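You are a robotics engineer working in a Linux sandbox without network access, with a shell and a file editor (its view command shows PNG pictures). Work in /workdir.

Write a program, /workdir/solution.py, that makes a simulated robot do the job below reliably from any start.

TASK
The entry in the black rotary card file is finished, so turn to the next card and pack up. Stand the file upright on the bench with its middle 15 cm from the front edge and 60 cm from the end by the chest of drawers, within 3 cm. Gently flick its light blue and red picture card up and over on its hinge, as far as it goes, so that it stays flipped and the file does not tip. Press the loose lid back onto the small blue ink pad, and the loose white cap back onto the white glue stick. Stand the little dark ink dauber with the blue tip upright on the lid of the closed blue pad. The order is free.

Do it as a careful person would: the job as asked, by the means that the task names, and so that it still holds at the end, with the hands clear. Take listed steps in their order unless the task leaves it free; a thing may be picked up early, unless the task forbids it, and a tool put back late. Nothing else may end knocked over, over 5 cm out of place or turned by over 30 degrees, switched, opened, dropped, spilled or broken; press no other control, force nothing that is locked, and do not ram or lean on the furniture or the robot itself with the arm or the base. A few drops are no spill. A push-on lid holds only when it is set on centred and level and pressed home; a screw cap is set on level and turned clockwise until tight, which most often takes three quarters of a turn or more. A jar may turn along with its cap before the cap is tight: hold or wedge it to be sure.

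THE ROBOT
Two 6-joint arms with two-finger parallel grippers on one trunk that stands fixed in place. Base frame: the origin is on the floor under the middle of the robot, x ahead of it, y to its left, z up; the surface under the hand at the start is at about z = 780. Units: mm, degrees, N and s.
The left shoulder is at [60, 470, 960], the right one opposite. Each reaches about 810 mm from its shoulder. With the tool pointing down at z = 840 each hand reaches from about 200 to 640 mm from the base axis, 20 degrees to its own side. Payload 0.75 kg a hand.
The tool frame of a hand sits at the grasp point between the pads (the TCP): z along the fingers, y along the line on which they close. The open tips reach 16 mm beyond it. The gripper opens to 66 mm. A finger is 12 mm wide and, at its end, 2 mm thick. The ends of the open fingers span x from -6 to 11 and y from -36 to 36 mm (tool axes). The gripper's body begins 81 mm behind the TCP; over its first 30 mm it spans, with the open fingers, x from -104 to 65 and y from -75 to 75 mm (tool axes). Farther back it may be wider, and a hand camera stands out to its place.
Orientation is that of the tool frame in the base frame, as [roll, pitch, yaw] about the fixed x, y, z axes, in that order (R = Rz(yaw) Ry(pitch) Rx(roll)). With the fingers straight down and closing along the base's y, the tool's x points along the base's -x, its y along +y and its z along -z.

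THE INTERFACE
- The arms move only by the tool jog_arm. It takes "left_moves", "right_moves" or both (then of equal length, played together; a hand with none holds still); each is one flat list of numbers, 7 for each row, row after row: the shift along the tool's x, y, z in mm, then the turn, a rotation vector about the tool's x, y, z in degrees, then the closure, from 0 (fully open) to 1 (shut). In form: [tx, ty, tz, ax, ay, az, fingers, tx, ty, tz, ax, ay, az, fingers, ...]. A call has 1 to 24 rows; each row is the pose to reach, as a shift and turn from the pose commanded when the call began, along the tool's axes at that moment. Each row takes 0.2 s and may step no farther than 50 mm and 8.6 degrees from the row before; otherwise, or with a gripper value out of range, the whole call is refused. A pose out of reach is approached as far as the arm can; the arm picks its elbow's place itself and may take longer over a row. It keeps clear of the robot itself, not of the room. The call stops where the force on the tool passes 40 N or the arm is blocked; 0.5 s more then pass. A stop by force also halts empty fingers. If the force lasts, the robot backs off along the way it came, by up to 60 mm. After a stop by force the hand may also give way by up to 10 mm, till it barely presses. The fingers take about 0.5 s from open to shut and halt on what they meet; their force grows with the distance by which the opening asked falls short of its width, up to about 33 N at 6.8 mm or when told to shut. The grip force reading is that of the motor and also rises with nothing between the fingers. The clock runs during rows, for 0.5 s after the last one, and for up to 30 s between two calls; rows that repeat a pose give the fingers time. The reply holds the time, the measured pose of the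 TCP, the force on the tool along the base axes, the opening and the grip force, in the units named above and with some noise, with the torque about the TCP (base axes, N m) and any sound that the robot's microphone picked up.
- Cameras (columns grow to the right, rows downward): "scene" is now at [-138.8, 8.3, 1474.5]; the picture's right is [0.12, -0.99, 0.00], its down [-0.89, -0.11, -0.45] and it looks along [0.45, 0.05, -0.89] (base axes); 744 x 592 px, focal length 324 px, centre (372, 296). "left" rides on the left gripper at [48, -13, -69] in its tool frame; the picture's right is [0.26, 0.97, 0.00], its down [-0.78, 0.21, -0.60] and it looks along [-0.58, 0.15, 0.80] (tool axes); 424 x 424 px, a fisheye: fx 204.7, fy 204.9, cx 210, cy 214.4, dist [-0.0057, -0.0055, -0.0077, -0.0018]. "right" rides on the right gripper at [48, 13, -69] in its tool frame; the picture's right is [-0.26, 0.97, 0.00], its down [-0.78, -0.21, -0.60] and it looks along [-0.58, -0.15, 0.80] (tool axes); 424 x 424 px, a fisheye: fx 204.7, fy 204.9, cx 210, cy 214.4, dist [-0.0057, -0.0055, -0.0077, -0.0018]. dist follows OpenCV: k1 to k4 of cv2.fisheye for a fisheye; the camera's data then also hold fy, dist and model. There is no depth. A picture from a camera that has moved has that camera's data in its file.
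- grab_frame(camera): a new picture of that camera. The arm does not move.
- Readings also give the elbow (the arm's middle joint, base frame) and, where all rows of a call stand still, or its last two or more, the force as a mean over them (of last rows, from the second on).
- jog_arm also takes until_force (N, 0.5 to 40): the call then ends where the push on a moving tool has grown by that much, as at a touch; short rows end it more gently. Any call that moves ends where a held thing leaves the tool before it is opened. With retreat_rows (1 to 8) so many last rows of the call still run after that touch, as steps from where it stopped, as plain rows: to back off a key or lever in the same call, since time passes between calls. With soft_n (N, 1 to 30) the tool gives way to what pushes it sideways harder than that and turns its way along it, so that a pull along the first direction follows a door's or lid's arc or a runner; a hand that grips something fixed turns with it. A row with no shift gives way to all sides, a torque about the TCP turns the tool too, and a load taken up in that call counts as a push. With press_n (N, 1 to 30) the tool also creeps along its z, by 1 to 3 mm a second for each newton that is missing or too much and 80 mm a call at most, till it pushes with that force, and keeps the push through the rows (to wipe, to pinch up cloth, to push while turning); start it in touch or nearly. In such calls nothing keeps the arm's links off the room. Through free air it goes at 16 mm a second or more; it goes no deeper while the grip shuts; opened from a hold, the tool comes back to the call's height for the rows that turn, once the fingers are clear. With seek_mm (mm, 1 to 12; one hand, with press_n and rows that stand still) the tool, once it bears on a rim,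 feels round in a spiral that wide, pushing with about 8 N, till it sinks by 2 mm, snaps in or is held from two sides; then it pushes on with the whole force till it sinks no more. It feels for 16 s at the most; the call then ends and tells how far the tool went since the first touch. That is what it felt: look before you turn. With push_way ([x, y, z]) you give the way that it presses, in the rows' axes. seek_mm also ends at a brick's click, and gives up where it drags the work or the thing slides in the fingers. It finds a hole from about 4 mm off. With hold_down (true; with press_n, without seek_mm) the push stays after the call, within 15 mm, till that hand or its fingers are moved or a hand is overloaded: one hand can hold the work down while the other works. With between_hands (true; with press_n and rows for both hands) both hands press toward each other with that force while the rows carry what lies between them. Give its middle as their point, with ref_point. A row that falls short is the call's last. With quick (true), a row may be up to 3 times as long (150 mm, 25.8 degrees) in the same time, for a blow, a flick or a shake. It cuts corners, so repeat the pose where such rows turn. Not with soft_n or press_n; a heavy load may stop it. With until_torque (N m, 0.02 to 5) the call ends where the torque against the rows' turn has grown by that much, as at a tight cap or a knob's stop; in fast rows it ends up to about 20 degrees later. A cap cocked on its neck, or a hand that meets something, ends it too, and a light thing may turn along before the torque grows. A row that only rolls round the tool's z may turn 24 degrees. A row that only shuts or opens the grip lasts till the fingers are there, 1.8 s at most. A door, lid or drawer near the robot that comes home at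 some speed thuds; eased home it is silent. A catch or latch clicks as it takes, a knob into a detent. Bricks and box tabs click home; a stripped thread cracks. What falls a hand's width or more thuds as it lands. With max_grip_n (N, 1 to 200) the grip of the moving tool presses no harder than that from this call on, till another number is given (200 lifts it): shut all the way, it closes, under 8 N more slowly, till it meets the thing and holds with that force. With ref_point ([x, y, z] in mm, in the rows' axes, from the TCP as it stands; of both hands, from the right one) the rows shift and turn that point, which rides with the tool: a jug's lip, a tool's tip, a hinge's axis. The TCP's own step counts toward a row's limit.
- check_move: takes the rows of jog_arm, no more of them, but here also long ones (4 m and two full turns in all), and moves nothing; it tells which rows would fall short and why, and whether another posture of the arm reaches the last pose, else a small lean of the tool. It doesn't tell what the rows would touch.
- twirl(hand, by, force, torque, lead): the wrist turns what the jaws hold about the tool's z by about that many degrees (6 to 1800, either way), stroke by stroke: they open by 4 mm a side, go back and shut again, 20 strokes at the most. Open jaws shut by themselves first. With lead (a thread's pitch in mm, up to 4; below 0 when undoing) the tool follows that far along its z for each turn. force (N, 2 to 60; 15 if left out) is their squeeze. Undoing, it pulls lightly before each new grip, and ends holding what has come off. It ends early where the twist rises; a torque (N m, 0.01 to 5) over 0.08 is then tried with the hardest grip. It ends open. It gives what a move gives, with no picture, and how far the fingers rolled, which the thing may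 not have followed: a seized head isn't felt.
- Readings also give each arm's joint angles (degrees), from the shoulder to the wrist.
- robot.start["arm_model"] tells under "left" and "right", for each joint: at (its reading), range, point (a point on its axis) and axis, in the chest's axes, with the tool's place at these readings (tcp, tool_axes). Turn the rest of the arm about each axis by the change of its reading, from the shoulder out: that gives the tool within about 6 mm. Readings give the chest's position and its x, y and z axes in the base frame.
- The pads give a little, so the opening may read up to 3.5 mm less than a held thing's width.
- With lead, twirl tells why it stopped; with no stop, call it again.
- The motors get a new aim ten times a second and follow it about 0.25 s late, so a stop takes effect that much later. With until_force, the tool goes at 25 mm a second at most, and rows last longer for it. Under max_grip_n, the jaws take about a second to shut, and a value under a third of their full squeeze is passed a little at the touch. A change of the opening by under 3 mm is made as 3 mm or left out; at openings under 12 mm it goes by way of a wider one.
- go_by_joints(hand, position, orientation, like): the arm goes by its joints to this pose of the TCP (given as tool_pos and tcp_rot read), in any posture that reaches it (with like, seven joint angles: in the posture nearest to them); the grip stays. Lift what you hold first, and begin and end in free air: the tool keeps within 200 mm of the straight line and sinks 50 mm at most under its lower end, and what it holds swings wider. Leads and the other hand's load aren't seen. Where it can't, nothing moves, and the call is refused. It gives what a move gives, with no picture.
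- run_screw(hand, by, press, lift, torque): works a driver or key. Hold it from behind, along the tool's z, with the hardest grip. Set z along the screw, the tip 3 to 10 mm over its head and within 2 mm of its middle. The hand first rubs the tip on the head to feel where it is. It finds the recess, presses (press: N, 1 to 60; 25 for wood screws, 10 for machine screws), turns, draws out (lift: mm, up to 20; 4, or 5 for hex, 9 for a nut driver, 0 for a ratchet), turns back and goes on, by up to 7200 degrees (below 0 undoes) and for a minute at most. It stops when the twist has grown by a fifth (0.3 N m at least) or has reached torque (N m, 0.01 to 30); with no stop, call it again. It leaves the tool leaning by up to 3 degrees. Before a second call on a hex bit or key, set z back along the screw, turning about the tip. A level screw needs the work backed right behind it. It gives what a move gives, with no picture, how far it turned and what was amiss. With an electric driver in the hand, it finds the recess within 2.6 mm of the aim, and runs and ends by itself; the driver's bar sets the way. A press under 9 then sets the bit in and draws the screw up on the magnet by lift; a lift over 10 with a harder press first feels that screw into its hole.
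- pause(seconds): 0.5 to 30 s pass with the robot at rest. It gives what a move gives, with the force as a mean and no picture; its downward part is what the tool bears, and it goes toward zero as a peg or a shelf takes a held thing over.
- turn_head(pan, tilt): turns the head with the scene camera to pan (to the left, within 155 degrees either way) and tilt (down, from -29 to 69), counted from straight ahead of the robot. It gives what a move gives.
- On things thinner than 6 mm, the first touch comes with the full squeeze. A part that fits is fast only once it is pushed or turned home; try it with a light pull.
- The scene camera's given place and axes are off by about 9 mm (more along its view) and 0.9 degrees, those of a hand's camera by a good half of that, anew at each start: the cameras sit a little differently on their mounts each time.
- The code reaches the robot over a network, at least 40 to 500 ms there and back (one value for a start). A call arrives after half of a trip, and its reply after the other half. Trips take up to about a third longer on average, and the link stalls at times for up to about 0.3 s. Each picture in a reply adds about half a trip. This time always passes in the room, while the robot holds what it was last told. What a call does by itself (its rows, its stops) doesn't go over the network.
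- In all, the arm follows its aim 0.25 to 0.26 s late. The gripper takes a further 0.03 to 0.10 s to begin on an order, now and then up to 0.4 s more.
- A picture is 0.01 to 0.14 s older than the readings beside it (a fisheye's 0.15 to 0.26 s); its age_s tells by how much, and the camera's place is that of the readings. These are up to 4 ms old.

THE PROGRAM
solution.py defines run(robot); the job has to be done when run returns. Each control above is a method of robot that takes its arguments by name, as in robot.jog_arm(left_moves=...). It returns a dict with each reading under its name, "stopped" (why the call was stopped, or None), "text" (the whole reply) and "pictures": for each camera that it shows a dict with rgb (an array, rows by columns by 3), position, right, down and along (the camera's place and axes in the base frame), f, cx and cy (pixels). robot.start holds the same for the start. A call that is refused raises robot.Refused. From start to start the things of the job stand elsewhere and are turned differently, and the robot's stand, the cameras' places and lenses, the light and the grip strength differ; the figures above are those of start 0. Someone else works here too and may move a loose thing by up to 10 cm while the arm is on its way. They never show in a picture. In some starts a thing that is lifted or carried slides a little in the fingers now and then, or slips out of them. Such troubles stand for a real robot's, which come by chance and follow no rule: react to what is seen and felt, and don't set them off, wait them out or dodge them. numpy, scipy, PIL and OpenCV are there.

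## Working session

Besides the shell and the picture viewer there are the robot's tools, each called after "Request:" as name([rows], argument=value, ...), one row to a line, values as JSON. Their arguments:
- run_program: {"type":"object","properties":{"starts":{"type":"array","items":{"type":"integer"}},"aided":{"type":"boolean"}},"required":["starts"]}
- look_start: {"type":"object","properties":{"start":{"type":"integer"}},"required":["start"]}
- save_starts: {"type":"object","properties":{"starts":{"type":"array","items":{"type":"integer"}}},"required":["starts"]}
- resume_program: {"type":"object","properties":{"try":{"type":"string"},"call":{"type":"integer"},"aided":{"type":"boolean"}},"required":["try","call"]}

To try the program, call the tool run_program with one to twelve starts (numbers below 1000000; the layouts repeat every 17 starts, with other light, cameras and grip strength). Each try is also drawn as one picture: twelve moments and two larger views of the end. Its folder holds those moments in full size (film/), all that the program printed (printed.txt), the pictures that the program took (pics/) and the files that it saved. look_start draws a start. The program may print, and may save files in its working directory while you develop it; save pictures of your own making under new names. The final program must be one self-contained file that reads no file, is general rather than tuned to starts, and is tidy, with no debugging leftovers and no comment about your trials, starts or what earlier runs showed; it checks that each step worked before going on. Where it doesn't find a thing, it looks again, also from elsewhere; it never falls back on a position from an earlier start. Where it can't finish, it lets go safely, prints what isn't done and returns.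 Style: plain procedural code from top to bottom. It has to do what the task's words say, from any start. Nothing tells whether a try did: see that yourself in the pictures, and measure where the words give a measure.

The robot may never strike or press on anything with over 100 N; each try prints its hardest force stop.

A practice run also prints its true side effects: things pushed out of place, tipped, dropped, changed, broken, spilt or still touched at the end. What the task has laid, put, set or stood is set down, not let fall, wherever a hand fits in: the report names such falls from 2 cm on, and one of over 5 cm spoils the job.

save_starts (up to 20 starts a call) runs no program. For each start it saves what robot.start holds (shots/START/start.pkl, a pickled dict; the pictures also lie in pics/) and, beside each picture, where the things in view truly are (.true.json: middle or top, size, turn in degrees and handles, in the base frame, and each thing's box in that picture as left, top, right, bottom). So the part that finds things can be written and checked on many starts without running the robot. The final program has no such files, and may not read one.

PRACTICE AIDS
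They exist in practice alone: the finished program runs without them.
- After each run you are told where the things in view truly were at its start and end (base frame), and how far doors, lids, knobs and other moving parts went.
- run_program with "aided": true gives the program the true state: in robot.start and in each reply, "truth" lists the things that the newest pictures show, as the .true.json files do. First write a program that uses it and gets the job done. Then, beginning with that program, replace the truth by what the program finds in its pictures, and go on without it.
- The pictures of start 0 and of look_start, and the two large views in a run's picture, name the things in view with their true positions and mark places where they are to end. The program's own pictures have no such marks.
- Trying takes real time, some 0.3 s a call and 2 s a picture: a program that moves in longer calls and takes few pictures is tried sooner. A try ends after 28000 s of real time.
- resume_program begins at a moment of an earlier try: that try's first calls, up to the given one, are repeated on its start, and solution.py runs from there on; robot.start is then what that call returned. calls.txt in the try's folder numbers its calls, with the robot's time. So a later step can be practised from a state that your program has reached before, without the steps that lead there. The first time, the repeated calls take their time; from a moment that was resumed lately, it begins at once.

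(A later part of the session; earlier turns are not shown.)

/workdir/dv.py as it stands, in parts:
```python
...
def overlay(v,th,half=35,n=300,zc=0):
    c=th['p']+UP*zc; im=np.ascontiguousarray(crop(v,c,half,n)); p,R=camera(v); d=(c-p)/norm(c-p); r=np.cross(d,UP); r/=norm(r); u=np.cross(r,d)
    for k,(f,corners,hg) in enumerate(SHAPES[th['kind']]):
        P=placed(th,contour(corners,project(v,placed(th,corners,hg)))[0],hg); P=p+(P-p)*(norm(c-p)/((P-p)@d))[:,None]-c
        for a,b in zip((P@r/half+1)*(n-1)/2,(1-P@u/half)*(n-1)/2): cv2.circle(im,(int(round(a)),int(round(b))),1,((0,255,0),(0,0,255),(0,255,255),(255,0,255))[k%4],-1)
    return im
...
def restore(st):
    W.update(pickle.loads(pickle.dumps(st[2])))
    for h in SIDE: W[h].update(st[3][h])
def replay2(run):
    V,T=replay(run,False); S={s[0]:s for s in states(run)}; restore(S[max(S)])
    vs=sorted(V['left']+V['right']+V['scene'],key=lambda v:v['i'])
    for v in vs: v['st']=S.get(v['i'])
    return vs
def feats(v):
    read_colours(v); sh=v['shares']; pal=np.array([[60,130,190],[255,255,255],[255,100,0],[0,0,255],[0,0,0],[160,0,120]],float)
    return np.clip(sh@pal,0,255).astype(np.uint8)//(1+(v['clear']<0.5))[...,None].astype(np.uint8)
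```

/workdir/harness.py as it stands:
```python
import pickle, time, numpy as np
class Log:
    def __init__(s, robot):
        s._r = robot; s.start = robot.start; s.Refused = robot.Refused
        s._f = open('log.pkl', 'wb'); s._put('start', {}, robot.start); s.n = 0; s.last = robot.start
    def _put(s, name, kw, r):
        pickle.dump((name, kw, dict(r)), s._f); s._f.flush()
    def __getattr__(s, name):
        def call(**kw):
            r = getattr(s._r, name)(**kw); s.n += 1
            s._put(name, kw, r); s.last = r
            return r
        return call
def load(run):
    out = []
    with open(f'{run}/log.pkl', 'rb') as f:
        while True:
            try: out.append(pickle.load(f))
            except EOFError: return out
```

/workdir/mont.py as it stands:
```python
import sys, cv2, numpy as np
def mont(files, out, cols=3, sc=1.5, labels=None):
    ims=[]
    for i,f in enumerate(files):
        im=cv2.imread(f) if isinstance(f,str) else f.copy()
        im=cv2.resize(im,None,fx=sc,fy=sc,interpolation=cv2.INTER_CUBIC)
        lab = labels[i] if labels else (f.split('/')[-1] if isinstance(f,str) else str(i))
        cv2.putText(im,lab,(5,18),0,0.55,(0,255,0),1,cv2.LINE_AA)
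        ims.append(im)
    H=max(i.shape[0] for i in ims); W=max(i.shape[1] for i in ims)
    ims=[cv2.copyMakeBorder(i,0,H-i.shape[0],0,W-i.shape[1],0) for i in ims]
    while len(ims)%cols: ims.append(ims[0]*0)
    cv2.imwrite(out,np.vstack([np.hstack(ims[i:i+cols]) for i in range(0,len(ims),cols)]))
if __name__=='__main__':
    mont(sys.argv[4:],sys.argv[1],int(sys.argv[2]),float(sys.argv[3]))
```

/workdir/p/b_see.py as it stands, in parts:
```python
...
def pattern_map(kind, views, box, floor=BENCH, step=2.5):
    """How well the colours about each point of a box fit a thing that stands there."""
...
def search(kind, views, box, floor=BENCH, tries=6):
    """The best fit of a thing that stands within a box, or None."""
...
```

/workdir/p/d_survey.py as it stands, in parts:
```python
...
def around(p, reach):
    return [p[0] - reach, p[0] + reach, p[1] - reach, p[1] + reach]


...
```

Request:
run_program(starts=[29,30,31,33,49,34,35,36,37,38,39,40], aided=true)

```text
start 29: the program ran to its end; ended at 964 s after 465 calls; force stops 0; side effects: none; picture: runs/010_start29/film.png
truly, at the start (base frame, mm): rotary card file middle [512.0, 8.0, 817.0], turned 67.0 degrees; bench front strip top [360.0, 280.0, 780.0], turned -90.0 degrees; front art card middle [529.0, 1.0, 846.0], turned to 0.0 degrees (shut 0.0, open -138.0); blue ink pad middle [458.0, 201.0, 786.0], turned -77.0 degrees; glue stick middle [583.0, -163.0, 833.0], turned 96.0 degrees; blue ink dauber middle [402.0, 319.0, 793.0], turned -59.0 degrees; blue ink pad lid middle [400.0, 220.0, 785.0], turned -90.0 degrees; glue stick cap middle [380.0, -170.0, 797.0], turned -90.0 degrees; back art card middle [479.0, 22.0, 851.0], turned to -0.0 degrees (shut 0.0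, open 138.0); card file knob middle [502.0, 13.0, 824.0], turned to -0.0 degrees (shut 0.0, open 360.0); wet wipes pack middle [667.0, -161.0, 788.0], turned -84.0 degrees; bottom tape strip middle [688.0, 263.0, 783.0], turned -90.0 degrees
truly, at the end (base frame, mm): rotary card file middle [382.0, 54.0, 817.0], turned 2.0 degrees; bench front strip top [360.0, 280.0, 780.0], turned -90.0 degrees; front art card middle [381.0, 89.0, 853.0], turned to -138.0 degrees (shut 0.0, open -138.0); blue ink pad middle [458.0, 201.0, 786.0], turned -77.0 degrees; glue stick middle [589.0, -160.0, 833.0], turned 99.0 degrees; blue ink dauber middle [458.0, 201.0, 812.0], turned -75.0 degrees; blue ink pad lid middle [458.0, 201.0, 794.0], turned -76.0 degrees; black marker middle [553.0, 552.0, 788.0], turned -137.0 degrees; ochre paint tube cap middle [613.0, 610.0, 799.0], turned 118.0 degrees; glue stick cap middle [589.0, -160.0, 886.0], turned -40.0 degrees
truly, parts that move: front art card turns from 0 (shut) to -138 (open) degrees: 0 at the start, -138 to 0 on the way, -138 at the end; back art card turns from 0 (shut) to 138 (open) degrees: -0 at the start, -0 to -0 on the way, -0 at the end; card file knob turns from 0 (shut) to 360 (open) degrees: -0 at the start, -1.6 to 0.5 on the way, -1.6 at the end; water mister pump slides from 0 (shut) to 6 (open) mm: -0 at the start, -0 to -0 on the way, -0 at the end; punch button slides from 0 (shut) to 4 (open) mm: -0 at the start, -0 to -0 on the way, -0 at the end
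Setback: the cap was not found
Setback: the cap was not found
Setback: the cap was not found
Setback: the cap was not found
Not done: the cap is not on the glue stick

start 30: the program ran to its end; ended at 356 s after 182 calls; force stops 0; side effects: none; picture: runs/010_start30/film.png
truly, at the start (base frame, mm): rotary card file middle [535.0, -38.0, 817.0], turned 110.0 degrees; bench front strip top [360.0, 330.0, 780.0], turned -90.0 degrees; front art card middle [552.0, -32.0, 846.0], turned to 0.0 degrees (shut 0.0, open -138.0); blue ink pad middle [535.0, 148.0, 786.0], turned 76.0 degrees; glue stick middle [516.0, -162.0, 833.0], turned 55.0 degrees; blue ink dauber middle [375.0, 374.0, 793.0], turned -82.0 degrees; blue ink pad lid middle [400.0, 270.0, 785.0], turned -90.0 degrees; back art card middle [501.0, -50.0, 851.0], turned to -0.0 degrees (shut 0.0, open 138.0); card file knob middle [525.0, -42.0, 824.0], turned to -0.0 degrees (shut 0.0, open 360.0); glue stick cap middle [380.0, -120.0, 797.0], turned -90.0 degrees
truly, at the end (base frame, mm): rotary card file middle [383.0, 104.0, 817.0], turned 165.0 degrees; bench front strip top [360.0, 330.0, 780.0], turned -90.0 degrees; front art card middle [374.0, 70.0, 853.0], turned to -138.0 degrees (shut 0.0, open -138.0); blue ink pad middle [537.0, 147.0, 786.0], turned 75.0 degrees; glue stick middle [518.0, -162.0, 833.0], turned 55.0 degrees; blue ink dauber middle [536.0, 147.0, 812.0], turned 38.0 degrees; blue ink pad lid middle [537.0, 147.0, 794.0], turned -105.0 degrees; glue stick cap middle [518.0, -162.0, 886.0], turned -105.0 degrees; black marker middle [553.0, 602.0, 788.0], turned -137.0 degrees; card file knob middle [381.0, 94.0, 824.0], turned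 to -2.2 degrees (shut 0.0, open 360.0)
truly, parts that move: front art card turns from 0 (shut) to -138 (open) degrees: 0 at the start, -138 to 0 on the way, -138 at the end; back art card turns from 0 (shut) to 138 (open) degrees: -0 at the start, -0 to -0 on the way, -0 at the end; card file knob turns from 0 (shut) to 360 (open) degrees: -0 at the start, -2.2 to 0.8 on the way, -2.2 at the end; water mister pump slides from 0 (shut) to 6 (open) mm: -0 at the start, -0 to -0 on the way, -0 at the end
All done.

start 31: the program ran to its end; ended at 398 s after 173 calls; force stops 0; side effects: none; picture: runs/010_start31/film.png
truly, at the start (base frame, mm): rotary card file middle [539.0, 70.0, 817.0], turned -84.0 degrees; bench front strip top [360.0, 280.0, 780.0], turned -90.0 degrees; front art card middle [521.0, 68.0, 846.0], turned to 0.0 degrees (shut 0.0, open -138.0); blue ink pad middle [538.0, 184.0, 786.0], turned 21.0 degrees; glue stick middle [471.0, -178.0, 833.0], turned -151.0 degrees; blue ink dauber middle [478.0, 278.0, 793.0], turned 91.0 degrees; blue ink pad lid middle [400.0, 220.0, 785.0], turned -90.0 degrees; glue stick cap middle [380.0, -170.0, 797.0], turned -90.0 degrees; card file knob middle [550.0, 71.0, 824.0], turned to -0.0 degrees (shut 0.0, open 360.0); back art card middle [575.0, 74.0, 851.0], turned to -0.0 degrees (shut 0.0, open 138.0)
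truly, at the end (base frame, mm): rotary card file middle [380.0, 52.0, 817.0], turned -72.0 degrees; bench front strip top [360.0, 280.0, 780.0], turned -90.0 degrees; front art card middle [414.0, 63.0, 852.0], turned to -138.0 degrees (shut 0.0, open -138.0); blue ink pad middle [538.0, 185.0, 786.0], turned 19.0 degrees; glue stick middle [472.0, -178.0, 833.0], turned -151.0 degrees; blue ink dauber middle [538.0, 185.0, 812.0], turned 81.0 degrees; blue ink pad lid middle [538.0, 185.0, 794.0], turned 20.0 degrees; glue stick cap middle [472.0, -178.0, 886.0], turned -100.0 degrees; black marker middle [553.0, 552.0, 788.0], turned -137.0 degrees; ochre paint tube cap middle [613.0, 610.0, 799.0], turned 118.0 degrees
truly, parts that move: front art card turns from 0 (shut) to -138 (open) degrees: 0 at the start, -138 to 0 on the way, -138 at the end; card file knob turns from 0 (shut) to 360 (open) degrees: -0 at the start, -3.4 to 0.1 on the way, -3.4 at the end; back art card turns from 0 (shut) to 138 (open) degrees: -0 at the start, -0 to -0 on the way, -0 at the end; water mister pump slides from 0 (shut) to 6 (open) mm: -0 at the start, -0 to -0 on the way, -0 at the end
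All done.

start 33: the program ran to its end; ended at 613 s after 309 calls; force stops 0; side effects: blue pad was pushed out of place; picture: runs/010_start33/film.png
truly, at the start (base frame, mm): rotary card file middle [500.0, -54.0, 817.0], turned 171.0 degrees; bench front strip top [410.0, 280.0, 780.0], turned -90.0 degrees; front art card middle [502.0, -37.0, 846.0], turned to 0.0 degrees (shut 0.0, open -138.0); blue ink pad middle [577.0, 196.0, 786.0], turned 136.0 degrees; glue stick middle [604.0, -299.0, 833.0], turned 117.0 degrees; blue ink dauber middle [490.0, 316.0, 793.0], turned 38.0 degrees; blue ink pad lid middle [450.0, 220.0, 785.0], turned -90.0 degrees; back art card middle [494.0, -90.0, 851.0], turned to -0.0 degrees (shut 0.0, open 138.0); glue stick cap middle [430.0, -170.0, 797.0], turned -90.0 degrees; card file knob middle [498.0, -65.0, 824.0], turned to -0.0 degrees (shut 0.0, open 360.0)
truly, at the end (base frame, mm): rotary card file middle [432.0, 54.0, 817.0], turned 165.0 degrees; bench front strip top [410.0, 280.0, 780.0], turned -90.0 degrees; front art card middle [423.0, 19.0, 851.0], turned to -138.0 degrees (shut 0.0, open -138.0); blue ink pad middle [617.0, 526.0, 786.0], turned 177.0 degrees; glue stick middle [603.0, -300.0, 833.0], turned 117.0 degrees; blue ink dauber middle [490.0, 316.0, 793.0], turned 38.0 degrees; blue ink pad lid middle [617.0, 526.0, 794.0], turned -2.0 degrees; glue stick cap middle [603.0, -300.0, 886.0], turned -76.0 degrees; black marker middle [599.0, 561.0, 788.0], turned -138.0 degrees
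truly, parts that move: front art card turns from 0 (shut) to -138 (open) degrees: 0 at the start, -138 to 0 on the way, -138 at the end; back art card turns from 0 (shut) to 138 (open) degrees: -0 at the start, -0 to -0 on the way, -0 at the end; card file knob turns from 0 (shut) to 360 (open) degrees: -0 at the start, -6.9 to -0 on the way, -6.9 at the end; water mister pump slides from 0 (shut) to 6 (open) mm: -0 at the start, -0 to -0 on the way, -0 at the end; punch button slides from 0 (shut) to 4 (open) mm: -0 at the start, -0 to -0 on the way, -0 at the end
Setback: the lid did not stay on
Setback: the pad was not found
Setback: the lid was not found
Setback: the lid was not found
Not done: the lid is not on the ink pad; the dauber does not stand on the lid

start 49: the program ran to its end; ended at 436 s after 216 calls; force stops 0; side effects: none; picture: runs/010_start49/film.png
truly, at the start (base frame, mm): rotary card file middle [474.0, -66.0, 817.0], turned -134.0 degrees; bench front strip top [360.0, 280.0, 780.0], turned -90.0 degrees; front art card middle [461.0, -54.0, 846.0], turned to 0.0 degrees (shut 0.0, open -138.0); blue ink pad middle [511.0, 158.0, 786.0], turned -143.0 degrees; glue stick middle [463.0, -243.0, 833.0], turned -77.0 degrees; blue ink dauber middle [354.0, 225.0, 793.0], turned 142.0 degrees; blue ink pad lid middle [400.0, 220.0, 785.0], turned -90.0 degrees; glue stick cap middle [380.0, -170.0, 797.0], turned -90.0 degrees; back art card middle [500.0, -91.0, 851.0], turned to -0.0 degrees (shut 0.0, open 138.0); card file knob middle [482.0, -74.0, 824.0], turned to -0.0 degrees (shut 0.0, open 360.0); wet wipes pack middle [667.0, -162.0, 788.0], turned -84.0 degrees; manila tag middle [675.0, -365.0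, 780.0], turned -94.0 degrees
truly, at the end (base frame, mm): rotary card file middle [375.0, 56.0, 817.0], turned -76.0 degrees; bench front strip top [360.0, 280.0, 780.0], turned -90.0 degrees; front art card middle [409.0, 65.0, 852.0], turned to -138.0 degrees (shut 0.0, open -138.0); blue ink pad middle [512.0, 158.0, 786.0], turned -144.0 degrees; glue stick middle [463.0, -243.0, 833.0], turned -76.0 degrees; blue ink dauber middle [512.0, 158.0, 812.0], turned -130.0 degrees; blue ink pad lid middle [512.0, 158.0, 794.0], turned -144.0 degrees; glue stick cap middle [463.0, -243.0, 886.0], turned -106.0 degrees; black marker middle [553.0, 552.0, 788.0], turned -137.0 degrees; ochre paint tube cap middle [613.0, 610.0, 799.0], turned 118.0 degrees
truly, parts that move: front art card turns from 0 (shut) to -138 (open) degrees: 0 at the start, -138 to 0 on the way, -138 at the end; back art card turns from 0 (shut) to 138 (open) degrees: -0 at the start, -0 to -0 on the way, -0 at the end; card file knob turns from 0 (shut) to 360 (open) degrees: -0 at the start, -4.2 to 1.1 on the way, -4.2 at the end; water mister pump slides from 0 (shut) to 6 (open) mm: -0 at the start, -0 to -0 on the way, -0 at the end; punch button slides from 0 (shut) to 4 (open) mm: -0 at the start, -0 to -0 on the way, -0 at the end
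Setback: the dauber does not stand on the lid
All done.

start 34: the program ran to its end; ended at 337 s after 176 calls; force stops 0; side effects: none; picture: runs/010_start34/film.png
truly, at the start (base frame, mm): rotary card file middle [454.0, -18.0, 817.0], turned 103.0 degrees; bench front strip top [360.0, 280.0, 780.0], turned -90.0 degrees; front art card middle [471.0, -14.0, 846.0], turned to 0.0 degrees (shut 0.0, open -138.0); blue ink pad middle [528.0, 213.0, 786.0], turned 83.0 degrees; glue stick middle [563.0, -268.0, 833.0], turned -42.0 degrees; blue ink dauber middle [396.0, 367.0, 793.0], turned 31.0 degrees; blue ink pad lid middle [400.0, 220.0, 785.0], turned -90.0 degrees; glue stick cap middle [380.0, -170.0, 797.0], turned -90.0 degrees; back art card middle [419.0, -26.0, 851.0], turned to -0.0 degrees (shut 0.0, open 138.0); card file knob middle [443.0, -20.0, 824.0], turned to -0.0 degrees (shut 0.0, open 360.0); wet wipes pack middle [667.0, -162.0, 788.0], turned -84.0 degrees
truly, at the end (base frame, mm): rotary card file middle [379.0, 50.0, 817.0], turned 149.0 degrees; bench front strip top [360.0, 280.0, 780.0], turned -90.0 degrees; front art card middle [361.0, 19.0, 852.0], turned to -138.0 degrees (shut 0.0, open -138.0); blue ink pad middle [527.0, 213.0, 786.0], turned 84.0 degrees; glue stick middle [566.0, -268.0, 833.0], turned -45.0 degrees; blue ink dauber middle [529.0, 213.0, 812.0], turned 130.0 degrees; blue ink pad lid middle [527.0, 213.0, 794.0], turned -96.0 degrees; glue stick cap middle [566.0, -268.0, 886.0], turned -142.0 degrees; black marker middle [553.0, 552.0, 788.0], turned -137.0 degrees; ochre paint tube cap middle [613.0, 610.0, 799.0], turned 118.0 degrees
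truly, parts that move: front art card turns from 0 (shut) to -138 (open) degrees: 0 at the start, -138 to 0 on the way, -138 at the end; back art card turns from 0 (shut) to 138 (open) degrees: -0 at the start, -0 to -0 on the way, -0 at the end; card file knob turns from 0 (shut) to 360 (open) degrees: -0 at the start, -4.6 to 1.6 on the way, -4.6 at the end; water mister pump slides from 0 (shut) to 6 (open) mm: -0 at the start, -0 to -0 on the way, -0 at the end; punch button slides from 0 (shut) to 4 (open) mm: -0 at the start, -0 to -0 on the way, -0 at the end
All done.

start 35: the program ran to its end; ended at 382 s after 196 calls; force stops 0; side effects: none; picture: runs/010_start35/film.png
truly, at the start (base frame, mm): rotary card file middle [422.0, 6.0, 817.0], turned -114.0 degrees; bench front strip top [360.0, 330.0, 780.0], turned -90.0 degrees; front art card middle [406.0, 13.0, 846.0], turned to 0.0 degrees (shut 0.0, open -138.0); blue ink pad middle [458.0, 383.0, 786.0], turned -103.0 degrees; glue stick middle [514.0, -95.0, 833.0], turned -175.0 degrees; blue ink dauber middle [457.0, 485.0, 793.0], turned -96.0 degrees; blue ink pad lid middle [400.0, 270.0, 785.0], turned -90.0 degrees; back art card middle [455.0, -9.0, 851.0], turned to -0.0 degrees (shut 0.0, open 138.0); card file knob middle [432.0, 1.0, 824.0], turned to -0.0 degrees (shut 0.0, open 360.0); glue stick cap middle [380.0, -120.0, 797.0], turned -90.0 degrees; wet wipes pack middle [667.0, -112.0, 788.0], turned -84.0 degrees
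truly, at the end (base frame, mm): rotary card file middle [379.0, 93.0, 817.0], turned -59.0 degrees; bench front strip top [360.0, 330.0, 780.0], turned -90.0 degrees; front art card middle [410.0, 112.0, 852.0], turned to -138.0 degrees (shut 0.0, open -138.0); blue ink pad middle [459.0, 382.0, 786.0], turned -103.0 degrees; glue stick middle [514.0, -95.0, 833.0], turned -175.0 degrees; blue ink dauber middle [459.0, 380.0, 812.0], turned -110.0 degrees; blue ink pad lid middle [459.0, 382.0, 794.0], turned -103.0 degrees; black marker middle [553.0, 602.0, 788.0], turned -137.0 degrees; back art card middle [411.0, 112.0, 849.0], turned to -0.0 degrees (shut 0.0, open 138.0); card file knob middle [388.0, 99.0, 824.0], turned to -5.0 degrees (shut 0.0, open 360.0)
truly, parts that move: front art card turns from 0 (shut) to -138 (open) degrees: 0 at the start, -138 to 0 on the way, -138 at the end; back art card turns from 0 (shut) to 138 (open) degrees: -0 at the start, -0 to -0 on the way, -0 at the end; card file knob turns from 0 (shut) to 360 (open) degrees: -0 at the start, -5 to 0.7 on the way, -5 at the end; water mister pump slides from 0 (shut) to 6 (open) mm: -0 at the start, -0 to -0 on the way, -0 at the end
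Setback: the left arm was stopped: stopped in row 13 (left hand): the held thing left the tool; the commanded pose is now the measured one
All done.

start 36: the program ran to its end; ended at 435 s after 244 calls; force stops 0; side effects: none; picture: runs/010_start36/film.png
truly, at the start (base frame, mm): rotary card file middle [566.0, -169.0, 817.0], turned -87.0 degrees; bench front strip top [360.0, 280.0, 780.0], turned -90.0 degrees; front art card middle [548.0, -170.0, 846.0], turned to 0.0 degrees (shut 0.0, open -138.0); blue ink pad middle [520.0, 233.0, 786.0], turned -133.0 degrees; glue stick middle [480.0, -134.0, 833.0], turned -105.0 degrees; blue ink dauber middle [325.0, 281.0, 793.0], turned 46.0 degrees; blue ink pad lid middle [400.0, 220.0, 785.0], turned -90.0 degrees; glue stick cap middle [380.0, -170.0, 797.0], turned -90.0 degrees; back art card middle [602.0, -167.0, 851.0], turned to -0.0 degrees (shut 0.0, open 138.0); card file knob middle [577.0, -168.0, 824.0], turned to -0.0 degrees (shut 0.0, open 360.0); wet wipes pack middle [667.0, -162.0, 788.0], turned -84.0 degrees; bottom tape strip middle [688.0, 263.0, 783.0], turned -90.0 degrees
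truly, at the end (base frame, mm): rotary card file middle [569.0, -170.0, 817.0], turned -84.0 degrees; bench front strip top [360.0, 280.0, 780.0], turned -90.0 degrees; front art card middle [605.0, -166.0, 851.0], turned to -138.0 degrees (shut 0.0, open -138.0); blue ink pad middle [519.0, 233.0, 786.0], turned -133.0 degrees; glue stick middle [480.0, -134.0, 833.0], turned -105.0 degrees; blue ink dauber middle [519.0, 232.0, 812.0], turned 62.0 degrees; blue ink pad lid middle [519.0, 233.0, 794.0], turned -133.0 degrees; black marker middle [553.0, 552.0, 788.0], turned -137.0 degrees; glue stick cap middle [480.0, -134.0, 886.0], turned -92.0 degrees
truly, parts that move: front art card turns from 0 (shut) to -138 (open) degrees: 0 at the start, -138 to 0 on the way, -138 at the end; back art card turns from 0 (shut) to 138 (open) degrees: -0 at the start, -0 to -0 on the way, -0 at the end; card file knob turns from 0 (shut) to 360 (open) degrees: -0 at the start, -7 to 0.4 on the way, -5.9 at the end; water mister pump slides from 0 (shut) to 6 (open) mm: -0 at the start, -0 to -0 on the way, -0 at the end
Setback: no clear way for the right hand to [393.   2. 877.]
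Setback: no clear way for the right hand to [394.   3. 877.]
Setback: no clear way for the right hand to [394.   3. 878.]
Setback: no clear way for the right hand to [393.   3. 878.]
Not done: the file is not at its place

start 37: the program ran to its end; ended at 375 s after 172 calls; force stops 0; side effects: none; picture: runs/010_start37/film.png
truly, at the start (base frame, mm): rotary card file middle [567.0, 73.0, 817.0], turned -7.0 degrees; bench front strip top [410.0, 330.0, 780.0], turned -90.0 degrees; front art card middle [564.0, 55.0, 846.0], turned to 0.0 degrees (shut 0.0, open -138.0); blue ink pad middle [591.0, 250.0, 786.0], turned -85.0 degrees; glue stick middle [492.0, -293.0, 833.0], turned -100.0 degrees; blue ink dauber middle [438.0, 381.0, 793.0], turned -175.0 degrees; blue ink pad lid middle [450.0, 270.0, 785.0], turned -90.0 degrees; glue stick cap middle [430.0, -120.0, 797.0], turned -90.0 degrees; back art card middle [571.0, 109.0, 851.0], turned to -0.0 degrees (shut 0.0, open 138.0); card file knob middle [568.0, 84.0, 824.0], turned to -0.0 degrees (shut 0.0, open 360.0)
truly, at the end (base frame, mm): rotary card file middle [430.0, 97.0, 817.0], turned -62.0 degrees; bench front strip top [410.0, 330.0, 780.0], turned -90.0 degrees; front art card middle [461.0, 114.0, 853.0], turned to -138.0 degrees (shut 0.0, open -138.0); blue ink pad middle [592.0, 249.0, 786.0], turned -85.0 degrees; glue stick middle [492.0, -293.0, 833.0], turned -100.0 degrees; blue ink dauber middle [592.0, 249.0, 812.0], turned 145.0 degrees; blue ink pad lid middle [592.0, 249.0, 794.0], turned -85.0 degrees; glue stick cap middle [492.0, -293.0, 886.0], turned -106.0 degrees; back art card middle [462.0, 115.0, 850.0], turned to -0.0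 degrees (shut 0.0, open 138.0); black marker middle [603.0, 602.0, 788.0], turned -137.0 degrees
truly, parts that move: front art card turns from 0 (shut) to -138 (open) degrees: 0 at the start, -138 to 0 on the way, -138 at the end; back art card turns from 0 (shut) to 138 (open) degrees: -0 at the start, -0 to -0 on the way, -0 at the end; card file knob turns from 0 (shut) to 360 (open) degrees: -0 at the start, -2.1 to 0.3 on the way, -2.1 at the end
All done.

start 38: the program ran to its end; ended at 387 s after 169 calls; force stops 0; side effects: none; picture: runs/010_start38/film.png
truly, at the start (base frame, mm): rotary card file middle [488.0, -3.0, 817.0], turned -153.0 degrees; bench front strip top [360.0, 330.0, 780.0], turned -90.0 degrees; front art card middle [480.0, 13.0, 846.0], turned to 0.0 degrees (shut 0.0, open -138.0); blue ink pad middle [410.0, 362.0, 786.0], turned 39.0 degrees; glue stick middle [466.0, -153.0, 833.0], turned -77.0 degrees; blue ink dauber middle [445.0, 425.0, 793.0], turned -101.0 degrees; blue ink pad lid middle [400.0, 270.0, 785.0], turned -90.0 degrees; glue stick cap middle [380.0, -120.0, 797.0], turned -90.0 degrees; back art card middle [505.0, -35.0, 851.0], turned to -0.0 degrees (shut 0.0, open 138.0); card file knob middle [494.0, -13.0, 824.0], turned to -0.0 degrees (shut 0.0, open 360.0); wet wipes pack middle [667.0, -112.0, 788.0], turned -84.0 degrees; bottom tape strip middle [688.0, 313.0, 783.0], turned -90.0 degrees
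truly, at the end (base frame, mm): rotary card file middle [383.0, 102.0, 817.0], turned 150.0 degrees; bench front strip top [360.0, 330.0, 780.0], turned -90.0 degrees; front art card middle [365.0, 70.0, 851.0], turned to -138.0 degrees (shut 0.0, open -138.0); glue stick middle [467.0, -153.0, 833.0], turned -77.0 degrees; blue ink dauber middle [411.0, 361.0, 812.0], turned -108.0 degrees; blue ink pad lid middle [411.0, 361.0, 794.0], turned -141.0 degrees; glue stick cap middle [467.0, -153.0, 886.0], turned -106.0 degrees; black marker middle [553.0, 602.0, 788.0], turned -137.0 degrees
truly, parts that move: front art card turns from 0 (shut) to -138 (open) degrees: 0 at the start, -138 to 0 on the way, -138 at the end; back art card turns from 0 (shut) to 138 (open) degrees: -0 at the start, -0 to -0 on the way, -0 at the end; card file knob turns from 0 (shut) to 360 (open) degrees: -0 at the start, -5.2 to 2.4 on the way, -5.2 at the end; water mister pump slides from 0 (shut) to 6 (open) mm: -0 at the start, -0 to -0 on the way, -0 at the end
All done.

start 39: the program ran to its end; ended at 367 s after 192 calls; force stops 0; side effects: none; picture: runs/010_start39/film.png
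truly, at the start (base frame, mm): rotary card file middle [555.0, -102.0, 817.0], turned 120.0 degrees; bench front strip top [410.0, 280.0, 780.0], turned -90.0 degrees; front art card middle [570.0, -93.0, 846.0], turned to 0.0 degrees (shut 0.0, open -138.0); blue ink pad middle [579.0, 260.0, 786.0], turned -165.0 degrees; glue stick middle [528.0, -221.0, 833.0], turned -118.0 degrees; blue ink dauber middle [516.0, 346.0, 793.0], turned -127.0 degrees; blue ink pad lid middle [450.0, 220.0, 785.0], turned -90.0 degrees; glue stick cap middle [430.0, -170.0, 797.0], turned -90.0 degrees; back art card middle [523.0, -120.0, 851.0], turned to -0.0 degrees (shut 0.0, open 138.0); card file knob middle [545.0, -108.0, 824.0], turned to -0.0 degrees (shut 0.0, open 360.0)
truly, at the end (base frame, mm): rotary card file middle [430.0, 54.0, 817.0], turned 167.0 degrees; bench front strip top [410.0, 280.0, 780.0], turned -90.0 degrees; front art card middle [422.0, 20.0, 852.0], turned to -138.0 degrees (shut 0.0, open -138.0); blue ink pad middle [579.0, 259.0, 786.0], turned -165.0 degrees; glue stick middle [528.0, -221.0, 833.0], turned -118.0 degrees; blue ink dauber middle [580.0, 259.0, 812.0], turned -144.0 degrees; blue ink pad lid middle [579.0, 259.0, 794.0], turned 15.0 degrees; glue stick cap middle [528.0, -221.0, 886.0], turned -106.0 degrees; black marker middle [603.0, 552.0, 788.0], turned -137.0 degrees
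truly, parts that move: front art card turns from 0 (shut) to -138 (open) degrees: 0 at the start, -138 to 0 on the way, -138 at the end; back art card turns from 0 (shut) to 138 (open) degrees: -0 at the start, -0 to -0 on the way, -0 at the end; card file knob turns from 0 (shut) to 360 (open) degrees: -0 at the start, -3.8 to 1 on the way, -3.8 at the end; water mister pump slides from 0 (shut) to 6 (open) mm: -0 at the start, -0 to -0 on the way, -0 at the end
All done.

start 40: the program ran to its end; ended at 569 s after 236 calls; force stops 0; side effects: none; picture: runs/010_start40/film.png
truly, at the start (base frame, mm): rotary card file middle [458.0, -100.0, 817.0], turned 0.0 degrees; bench front strip top [360.0, 280.0, 780.0], turned -90.0 degrees; front art card middle [458.0, -118.0, 846.0], turned to 0.0 degrees (shut 0.0, open -138.0); blue ink pad middle [473.0, 116.0, 786.0], turned 95.0 degrees; glue stick middle [499.0, -312.0, 833.0], turned 123.0 degrees; blue ink dauber middle [364.0, 306.0, 793.0], turned -86.0 degrees; blue ink pad lid middle [400.0, 220.0, 785.0], turned -90.0 degrees; glue stick cap middle [380.0, -170.0, 797.0], turned -90.0 degrees; back art card middle [458.0, -64.0, 851.0], turned to -0.0 degrees (shut 0.0, open 138.0); card file knob middle [458.0, -89.0, 824.0], turned to -0.0 degrees (shut 0.0, open 360.0); wet wipes pack middle [667.0, -162.0, 788.0], turned -84.0 degrees; manila tag middle [675.0, -365.0, 780.0], turned -94.0 degrees; white paper sheet middle [759.0, -70.0, 781.0], its own corners [[691.0, 26.0, 782.0], [711.0, -157.0, 780.0], [829.0, -174.0, 780.0], [805.0, 25.0, 782.0]], 100% lying open
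truly, at the end (base frame, mm): rotary card file middle [387.0, 53.0, 817.0], turned -76.0 degrees; bench front strip top [360.0, 280.0, 780.0], turned -90.0 degrees; front art card middle [422.0, 61.0, 852.0], turned to -138.0 degrees (shut 0.0, open -138.0); blue ink pad middle [474.0, 114.0, 786.0], turned 96.0 degrees; glue stick middle [500.0, -312.0, 833.0], turned 124.0 degrees; blue ink dauber middle [475.0, 114.0, 812.0], turned 10.0 degrees; blue ink pad lid middle [474.0, 114.0, 794.0], turned -84.0 degrees; glue stick cap middle [500.0, -312.0, 886.0], turned -106.0 degrees; black marker middle [553.0, 552.0, 788.0], turned -137.0 degrees; ochre paint tube cap middle [613.0, 610.0, 799.0], turned 118.0 degrees
truly, parts that move: front art card turns from 0 (shut) to -138 (open) degrees: 0 at the start, -138 to 0 on the way, -138 at the end; back art card turns from 0 (shut) to 138 (open) degrees: -0 at the start, -0 to -0 on the way, -0 at the end; card file knob turns from 0 (shut) to 360 (open) degrees: -0 at the start, -4.9 to -0 on the way, -4.9 at the end; water mister pump slides from 0 (shut) to 6 (open) mm: -0 at the start, -0 to -0 on the way, -0 at the end
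Setback: the dauber does not stand on the lid
Setback: the dauber does not stay in one place
Setback: the dauber does not stay in one place
Setback: the dauber does not stay in one place
Not done: the dauber does not stand on the lid
```

```bash
cd /workdir && for s in 29 33 35; do echo == $s; cut -c1-190 runs/010_start$s/dbg.txt | sed 's/^\(.\{9\}\) */\1 /' | awk -v s=$s 'BEGIN{n=0} {l[n++]=$0} END{a=(s==29)?8:(s==33?14:8); b=(s==29)?24:(s==33?36:40); for(i=a;i<b&&i<n;i++)print l[i]}'; done
```

```text
== 29
 88 208.8 look (right cap ([ 370.2 -172.   816.2] R)) -> True <cap [ 375.8 -172.5  778.5] r[ 0.   0.  -0.7] L0.0 s0.97>
 96 219.0 take (right cap ([ 372.  -171.4  814.7] R) 31.40 200) -> None 29.7
100 226.7 look (right stick ([ 572.5 -170.4  920.7] R)) -> True <stick [ 576.3 -168.5  780.1] r[ 0.   0.  -0.6] L0.0 s0.84>
112 244.2 press [ 572.  -170.8  902.5] [-15.   -8.5   3.6] 28.8 None None
113 245.2 press [ 572.7 -170.8  901.1] [ 6.6  4.  14.7] 28.8 snap None
117 251.4 let_go (right 868.50) -> None 
179 384.3 TROUBLE the cap was not found
179 384.3 recover (left) -> None 
179 384.3 recover (right) -> None 
225 470.7 hunt (stick) -> None 
225 470.7 plan_stack (<cap [ 576.6 -169.1  868.5] r[ 0.   0.  44.5] L0.0 s0.97>) -> (6.31 right 0 34) 
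287 606.8 TROUBLE the cap was not found
287 606.8 recover (left) -> None 
287 606.8 recover (right) -> None 
287 606.8 plan_stack (<lid [394.  222.4 780. ] r[-0.   0.  90.8] L0.0 s0.73>) -> (0.71 left 270 0) 
289 611.7 look (left lid ([397.  222.4 798.8] R)) -> True <lid [398.1 215.3 779.8] r[ 0.   0.  89.6] L0.0 s0.98>
== 33
118 256.4 let_go (right 868.50) -> None 
120 258.1 look (right cap ([ 601.7 -300.3  903.4] R)) -> True <cap [ 604.7 -300.1  866.9] r[ 0.   0.  14.6] L0.0 s0.81>
120 258.1 plan_stack (<lid [451.8 220.3 780.1] r[ 0.   0.  90.1] L0.0 s0.98>) -> (2.11 left 180 24) 
124 271.7 look (left lid ([451.8 224.2 800.7] R)) -> True <lid [451.5 220.2 780.4] r[ 0.   0.  89.9] L0.0 s0.97>
130 279.5 take (left lid ([451.5 224.1 801. ] R) 33.30 200) -> None 32.0
134 286.0 look (left pad ([575.7 198.7 813.9] R)) -> True <pad [578.4 195.8 780.6] r[  0.    0.  135.6] L0.0 s0.92>
142 297.4 press [575.4 198.9 810.3] [ 1.9 -1.1  6.5] 32.0 None None
143 298.5 press [575.5 199.  809.9] [ 7.1 -2.8 11.9] 32.0 None None
144 299.6 press [574.8 199.2 808.9] [-5.6  1.6 14.3] 32.0 snap None
148 306.4 let_go (left 788.00) -> None 
152 312.9 hunt (lid) -> None 
152 312.9 look (left lid ([575.4 198.8 809.6] R)) -> False <lid [577.2 195.9 788.2] r[ -0.    0.  135.1] L0.0 s0.73>
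152 312.9 TROUBLE the lid did not stay on
152 312.9 recover (left) -> None 
152 312.9 recover (right) -> None 
152 312.9 plan_stack (<lid [577.2 195.9 788.2] r[ -0.    0.  135.1] L0.0 s0.73>) -> (5.90 left 180 24) 
154 317.8 look (left lid ([574.4 198.7 808.8] R)) -> True <lid [578.3 196.2 788.5] r[  0.    0.  135.3] L0.0 s0.89>
162 328.9 take (left lid ([575.6 198.9 809.1] R) 33.30 200) -> None 32.0
195 392.2 TROUBLE the pad was not found
207 420.1 let_go (left 780.00) -> None 
207 420.1 recover (left) -> None 
207 420.1 recover (right) -> None 
== 35
 49 124.2 plan_carry (<file [396.   95.9 780. ] r[  0.    0.  -60.8] L12.3 s0.51>) -> (0.81 left (-1 0 0) 300) 
 51 126.7 look (left file ([376.1 137.5 864.8] R)) -> True <file [401.   86.7 780.8] r[  0.    0.  -69.9] L19.7 s0.53>
 66 150.0 take (left file ([388.  130.9 865.6] R) 21 200 7) -> None 19.7
 78 169.8 let_go (left 780.00) -> None 
 80 171.6 look (left file ([368.6 141.5 864.8] R)) -> True <file [390.2  98.  780.4] r[  0.   0. -60.] L14.8 s0.53>
 83 182.0 look (left file ([352.6  72.9 907.5] R)) -> True <file [389.6  97.6 780. ] r[  0.    0.  -60.5] L8.9 s0.49>
101 217.3 look (left file ([405.6 103.8 936.6] R)) -> True <flipped [387.8  96.3 779.9] r[  0.    0.  -57.9] L149.8 s0.49>
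101 217.3 plan_stack (<cap [ 378.8 -122.7  780. ] r[-0. -0. -0.] L0.0 s0.96>) -> (1.97 right 0 24) 
105 231.5 look (right cap ([ 374.9 -122.7  816.2] R)) -> True <cap [ 380.9 -122.4  778.4] r[ 0.  0. -0.] L0.0 s0.97>
112 241.5 take (right cap ([ 377.  -122.4  814.6] R) 31.40 200) -> None 30.8
116 249.5 look (right stick ([ 509.4 -100.7  922.1] R)) -> True <stick [512.6 -99.2 780. ] r[0.  0.  0.5] L0.0 s0.97>
127 267.0 press [ 508.5 -101.9  904.3] [-5.8 -5.7  7.5] 30.8 None None
128 268.1 press [ 509.  -101.7  903.2] [-10.9  -9.8  10.1] 30.8 snap None
132 275.1 let_go (right 868.50) -> None 
134 277.0 look (right cap ([ 509.5 -100.9  904.6] R)) -> True <cap [513.  -99.1 867.9] r[ 0.   0.  30.6] L0.0 s0.82>
134 277.0 plan_stack (<lid [404.5 267.8 780.3] r[ 0.   0.  89.4] L0.0 s0.92>) -> (0.35 left 0 0) 
139 291.0 look (left lid ([404.6 270.8 799.1] R)) -> True <lid [404.3 268.7 779.5] r[ 0.   0.  89.2] L0.0 s0.98>
148 303.6 take (left lid ([404.3 271.7 798.3] R) 33.30 200) -> None 32.1
152 310.3 look (left pad ([464.7 382.6 811.5] R)) -> True <pad [464.2 380.3 780.1] r[ 0.   0.  76.3] L0.0 s0.98>
163 327.0 press [465.3 382.2 806.4] [-0.8 -0.6  6.9] 32.1 None None
164 328.2 press [464.8 382.9 805.2] [ 2.5 -1.  12. ] 32.1 snap None
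168 335.2 let_go (left 788.00) -> None 
170 336.9 look (left lid ([464.9 383.4 806.5] R)) -> True <lid [464.2 379.3 787.8] r[ 0.   0.  76.1] L0.0 s0.99>
170 336.9 plan_stack (<dauber [464.2 480.8 780. ] r[ 0. -0.  0.] L0.0 s1.00>) -> (0.01 left 0 0) 
174 345.9 look (left dauber ([467.2 480.8 803.3] R)) -> True <dauber [464.2 481.5 780.4] r[0. 0. 0.] L0.0 s0.90>
182 357.6 take (left dauber ([467.2 481.5 803.7] R) 17 15) -> None 15.0
186 363.8 look (left lid ([467.7 378.4 822.1] R)) -> True <lid [464.3 378.6 787.6] r[ 0.   0.  76.3] L0.0 s0.99>
193 375.9 let_go (left 798.50) -> None 
195 377.7 look (left dauber ([467.8 377.8 821.9] R)) -> True <dauber [465.2 377.3 799. ] r[  0.    0.  -13.7] L0.0 s0.73>
```

```bash
cd /workdir && for s in 49 40; do echo == $s; cut -c1-170 runs/010_start$s/dbg.txt | sed -n '/plan_stack ((<dauber/,$p;/plan_stack (<dauber/,$p' | uniq | head -14; done; grep -h "snap\|pop" runs/010_*/dbg.txt | cut -c1-100
```

```text
== 49
167 349.2 plan_stack (<dauber [353.6 226.9 779.9] r[-0.  -0.   0.1] L0.0 s1.00>) -> (0.43 left 0 -12) 
171 358.2 look (left dauber ([360.  226.9 803.3] R)) -> True <dauber [354.2 226.4 780.4] r[0.  0.  0.1] L0.0 s1.00>
177 366.5 take (left dauber ([360.5 226.4 803.8] R) 17 15) -> None 15.6
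182 376.1 look (left lid ([510.8 168.3 821.9] R)) -> True <lid [511.3 161.9 788.4] r[ 0.   0.  36.8] L0.0 s1.00>
189 388.2 let_go (left 798.50) -> None 
194 399.2 hunt (dauber) -> None 
194 399.2 look (left dauber ([510.5 168.5 821.8] R)) -> False <dauber [512.4 160.3 798.5] r[ 0.   0.  -0.2] L0.0 s0.90>
194 399.2 TROUBLE the dauber does not stand on the lid
194 399.2 recover (left) -> None 
194 399.2 recover (right) -> None 
194 399.2 plan_stack (<dauber [512.4 160.3 798.5] r[ 0.   0.  -0.2] L0.0 s0.90>) -> (5.92 left 330 12) 
196 403.2 look (left dauber ([512.  160.5 823.1] R)) -> True <dauber [513.2 160.7 798.7] r[ 0.   0.  -0.2] L0.0 s0.55>
202 411.8 take (left dauber ([512.8 160.9 823.3] R) 17 15) -> None 15.0
206 416.4 look (left lid ([509.4 163.4 821.5] R)) -> True <lid [512.8 161.2 788.5] r[ 0.   0.  36.7] L0.0 s1.00>
== 40
156 352.6 plan_stack (<dauber [360.5 306.3 779.8] r[-0.  -0.   0.1] L0.0 s1.00>) -> (3.15 left 330 -24) 
158 357.7 look (left dauber ([368.6 301.6 802.5] R)) -> True <dauber [360.1 306.2 780.4] r[0.  0.  0.1] L0.0 s0.94>
164 366.8 take (left dauber ([368.2 301.5 803.1] R) 17 15) -> None 15.8
169 377.1 look (left lid ([475.6 124.3 821.3] R)) -> True <lid [471.  115.2 788.3] r[ 0.   0.  95.7] L0.0 s0.85>
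176 390.2 let_go (left 798.50) -> None 
181 400.5 hunt (dauber) -> None 
181 400.5 look (left dauber ([475.4 124.8 820.9] R)) -> False <dauber [471.5 114.7 798.5] r[-0.  0.  0.] L0.0 s0.95>
181 400.5 TROUBLE the dauber does not stand on the lid
181 400.5 recover (left) -> None 
181 400.5 recover (right) -> None 
181 400.5 plan_stack (<dauber [471.5 114.7 798.5] r[-0.  0.  0.] L0.0 s0.95>) -> (9.03 left 75 -24) 
187 418.6 hunt (dauber) -> None 
187 418.6 look (left dauber ([474.  123.7 821.2] R)) -> False <dauber [471.4 114.6 798.5] r[-0.   0.   0.1] L0.0 s0.95>
187 418.6 plan_stack (<dauber [471.4 114.6 798.5] r[-0.   0.   0.1] L0.0 s0.95>) -> (9.03 left 75 -24) 
113 245.2    press [ 572.7 -170.8  901.1] [ 6.6  4.  14.7] 28.8 snap None
308 635.2    press [459.  196.8 806.8] [ 6.  -3.8 10.9] 45.1 snap None
117 247.0    press [ 515.6 -160.8  904.7] [ 3.1  1.1 13.2] 30.8 snap None
147 294.9    press [537.2 161.  805.4] [-15.6   5.9  11.3] 32.1 snap None
108 267.9    press [ 465.6 -177.6  903.8] [-1.4 -0.2 11.7] 28.6 snap None
142 333.8    press [529.  189.7 806.1] [-11.3   6.3  11.9] 45.1 snap None
114 249.4    press [ 600.7 -300.7  902.4] [-4.9 -0.9  9.4] 30.6 snap None
144 299.6    press [574.8 199.2 808.9] [-5.6  1.6 14.3] 32.0 snap None
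113 234.0    press [ 558.5 -266.5  901.3] [ 4.6  2.3 19.6] 28.7 snap None
142 279.6    follow [521.2 216.6 808.1] [-8.5  3.5  0.3] 32.2 snap None
128 268.1    press [ 509.  -101.7  903.2] [-10.9  -9.8  10.1] 30.8 snap None
164 328.2    press [464.8 382.9 805.2] [ 2.5 -1.  12. ] 32.1 snap None
136 256.5    press [ 482.  -135.5  902.4] [-2.5 -1.7 11.8] 30.7 snap None
168 304.1    press [521.5 230.7 807.7] [-8.8  4.2 14.7] 32.2 snap None
113 266.9    press [ 488.5 -293.   902.3] [-9.3 -3.5  7.8] 31.0 snap None
142 318.8    press [586.6 249.7 807.3] [16.8 -7.4 10.2] 45.4 snap None
108 268.5    press [ 471.2 -162.6  903.7] [2.3 2.2 9.6] 29.3 snap None
137 326.1    press [424.1 355.8 806.2] [ 4.   0.1 16.3] 32.2 snap None
123 246.3    press [ 529.7 -221.7  903.5] [ 0.5  0.8 17.6] 31.0 snap None
160 311.9    press [573.  260.1 806.9] [-0.3  0.8 11.5] 32.0 snap None
122 295.5    press [ 497.7 -311.3  902.5] [-7.8 -2.  12.7] 30.0 snap None
151 345.4    follow [477.9 116.8 807.9] [-7.7  5.2  0.6] 45.2 snap None
124 279.4    press [ 462.9 -234.1  903.3] [-7.6 -5.8  9. ] 30.8 snap None
161 340.6    press [511.1 162.8 807.9] [13.1 -8.5 17.5] 45.0 snap None
```

```bash
cd /workdir && head -9 runs/010_start35/dbg.txt | cut -c1-250; cat > t38.py <<'EOF'
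from dv import *
ims=[];labs=[]
for s,i0,n in ((29,117,'cap'),(33,148,'lid'),(49,189,'dauber'),(40,176,'dauber')):
    vs=replay2(f'runs/010_start{s}'); v=[v for v in vs if v['i']>i0][0]; restore(v['st'])
    k=W['things'][n]; 
    S,P=pattern_map(n,[v],around(k['p'],15),k['floor'])
    th=search(n,[v],around(k['p'],15),k['floor']); print(s,v['i'],k['p'],S.max(),th and (th['p'],th['share'],th['rate'],th['letters']))
    ims+= [v['rgb'][...,::-1].copy(),feats(v),overlay(v,th or k,40,424,10)]
mont(ims,'v/a.png',3,0.85)
EOF
python3 t38.py
```

```text
 33  77.2 plan_carry (<file [432.2  -0.6 780.1] r[  -0.    -0.  -114.7] L9.3 s0.51>) -> (2.04 left (-1 0 15) 300) 
 35 100.4 look (left file ([448.3  42.7 864.8] R)) -> True <file [431.1  -0.2 781. ] r[  -0.    -0.  -114.2] L16.1 s0.51>
 43 112.0 take (left file ([446.8  43.2 865.7] R) 21 200 7) -> None 19.7
 46 118.8    follow [367.2 136.1 888.8] [ 3.7 -3.6  0.7] 0.0 None stopped in row 13 (left hand): the held thing left the tool; the commanded pose is now the measured one
 46 118.8 TROUBLE the left arm was stopped: stopped in row 13 (left hand): the held thing left the tool; the commanded pose is now the measured one
 49 124.2 let_go (left) -> None 
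 49 124.2 recover (left) -> None 
 49 124.2 recover (right) -> None 
 49 124.2 plan_carry (<file [396.   95.9 780. ] r[  0.    0.  -60.8] L12.3 s0.51>) -> (0.81 left (-1 0 0) 300) 
29 119 [ 576.57 -169.13  868.50] 0.6541642 (array([ 584.28, -165.26,  868.29]), np.float64(0.36538461538461536), np.float64(0.3653845766670683), np.float64(0.15386648774147033))
33 150 [ 578.33  196.06  788.00] 0.92584413 (array([ 578.25,  196.78,  787.92]), np.float64(0.35555555555555557), np.float64(0.32193385936595775), np.float64(0.8986238956451416))
49 191 [ 512.60  160.89  798.50] 0.9999998 (array([ 512.13,  160.66,  798.55]), np.float64(0.5), np.float64(0.4999998410542806), np.float64(0.33039760589599587))
40 178 [ 471.61  114.61  798.50] 0.53448427 (array([ 471.25,  114.52,  798.56]), np.float64(0.75), np.float64(0.3953322569529215), np.float64(0.5749482631683348))
```

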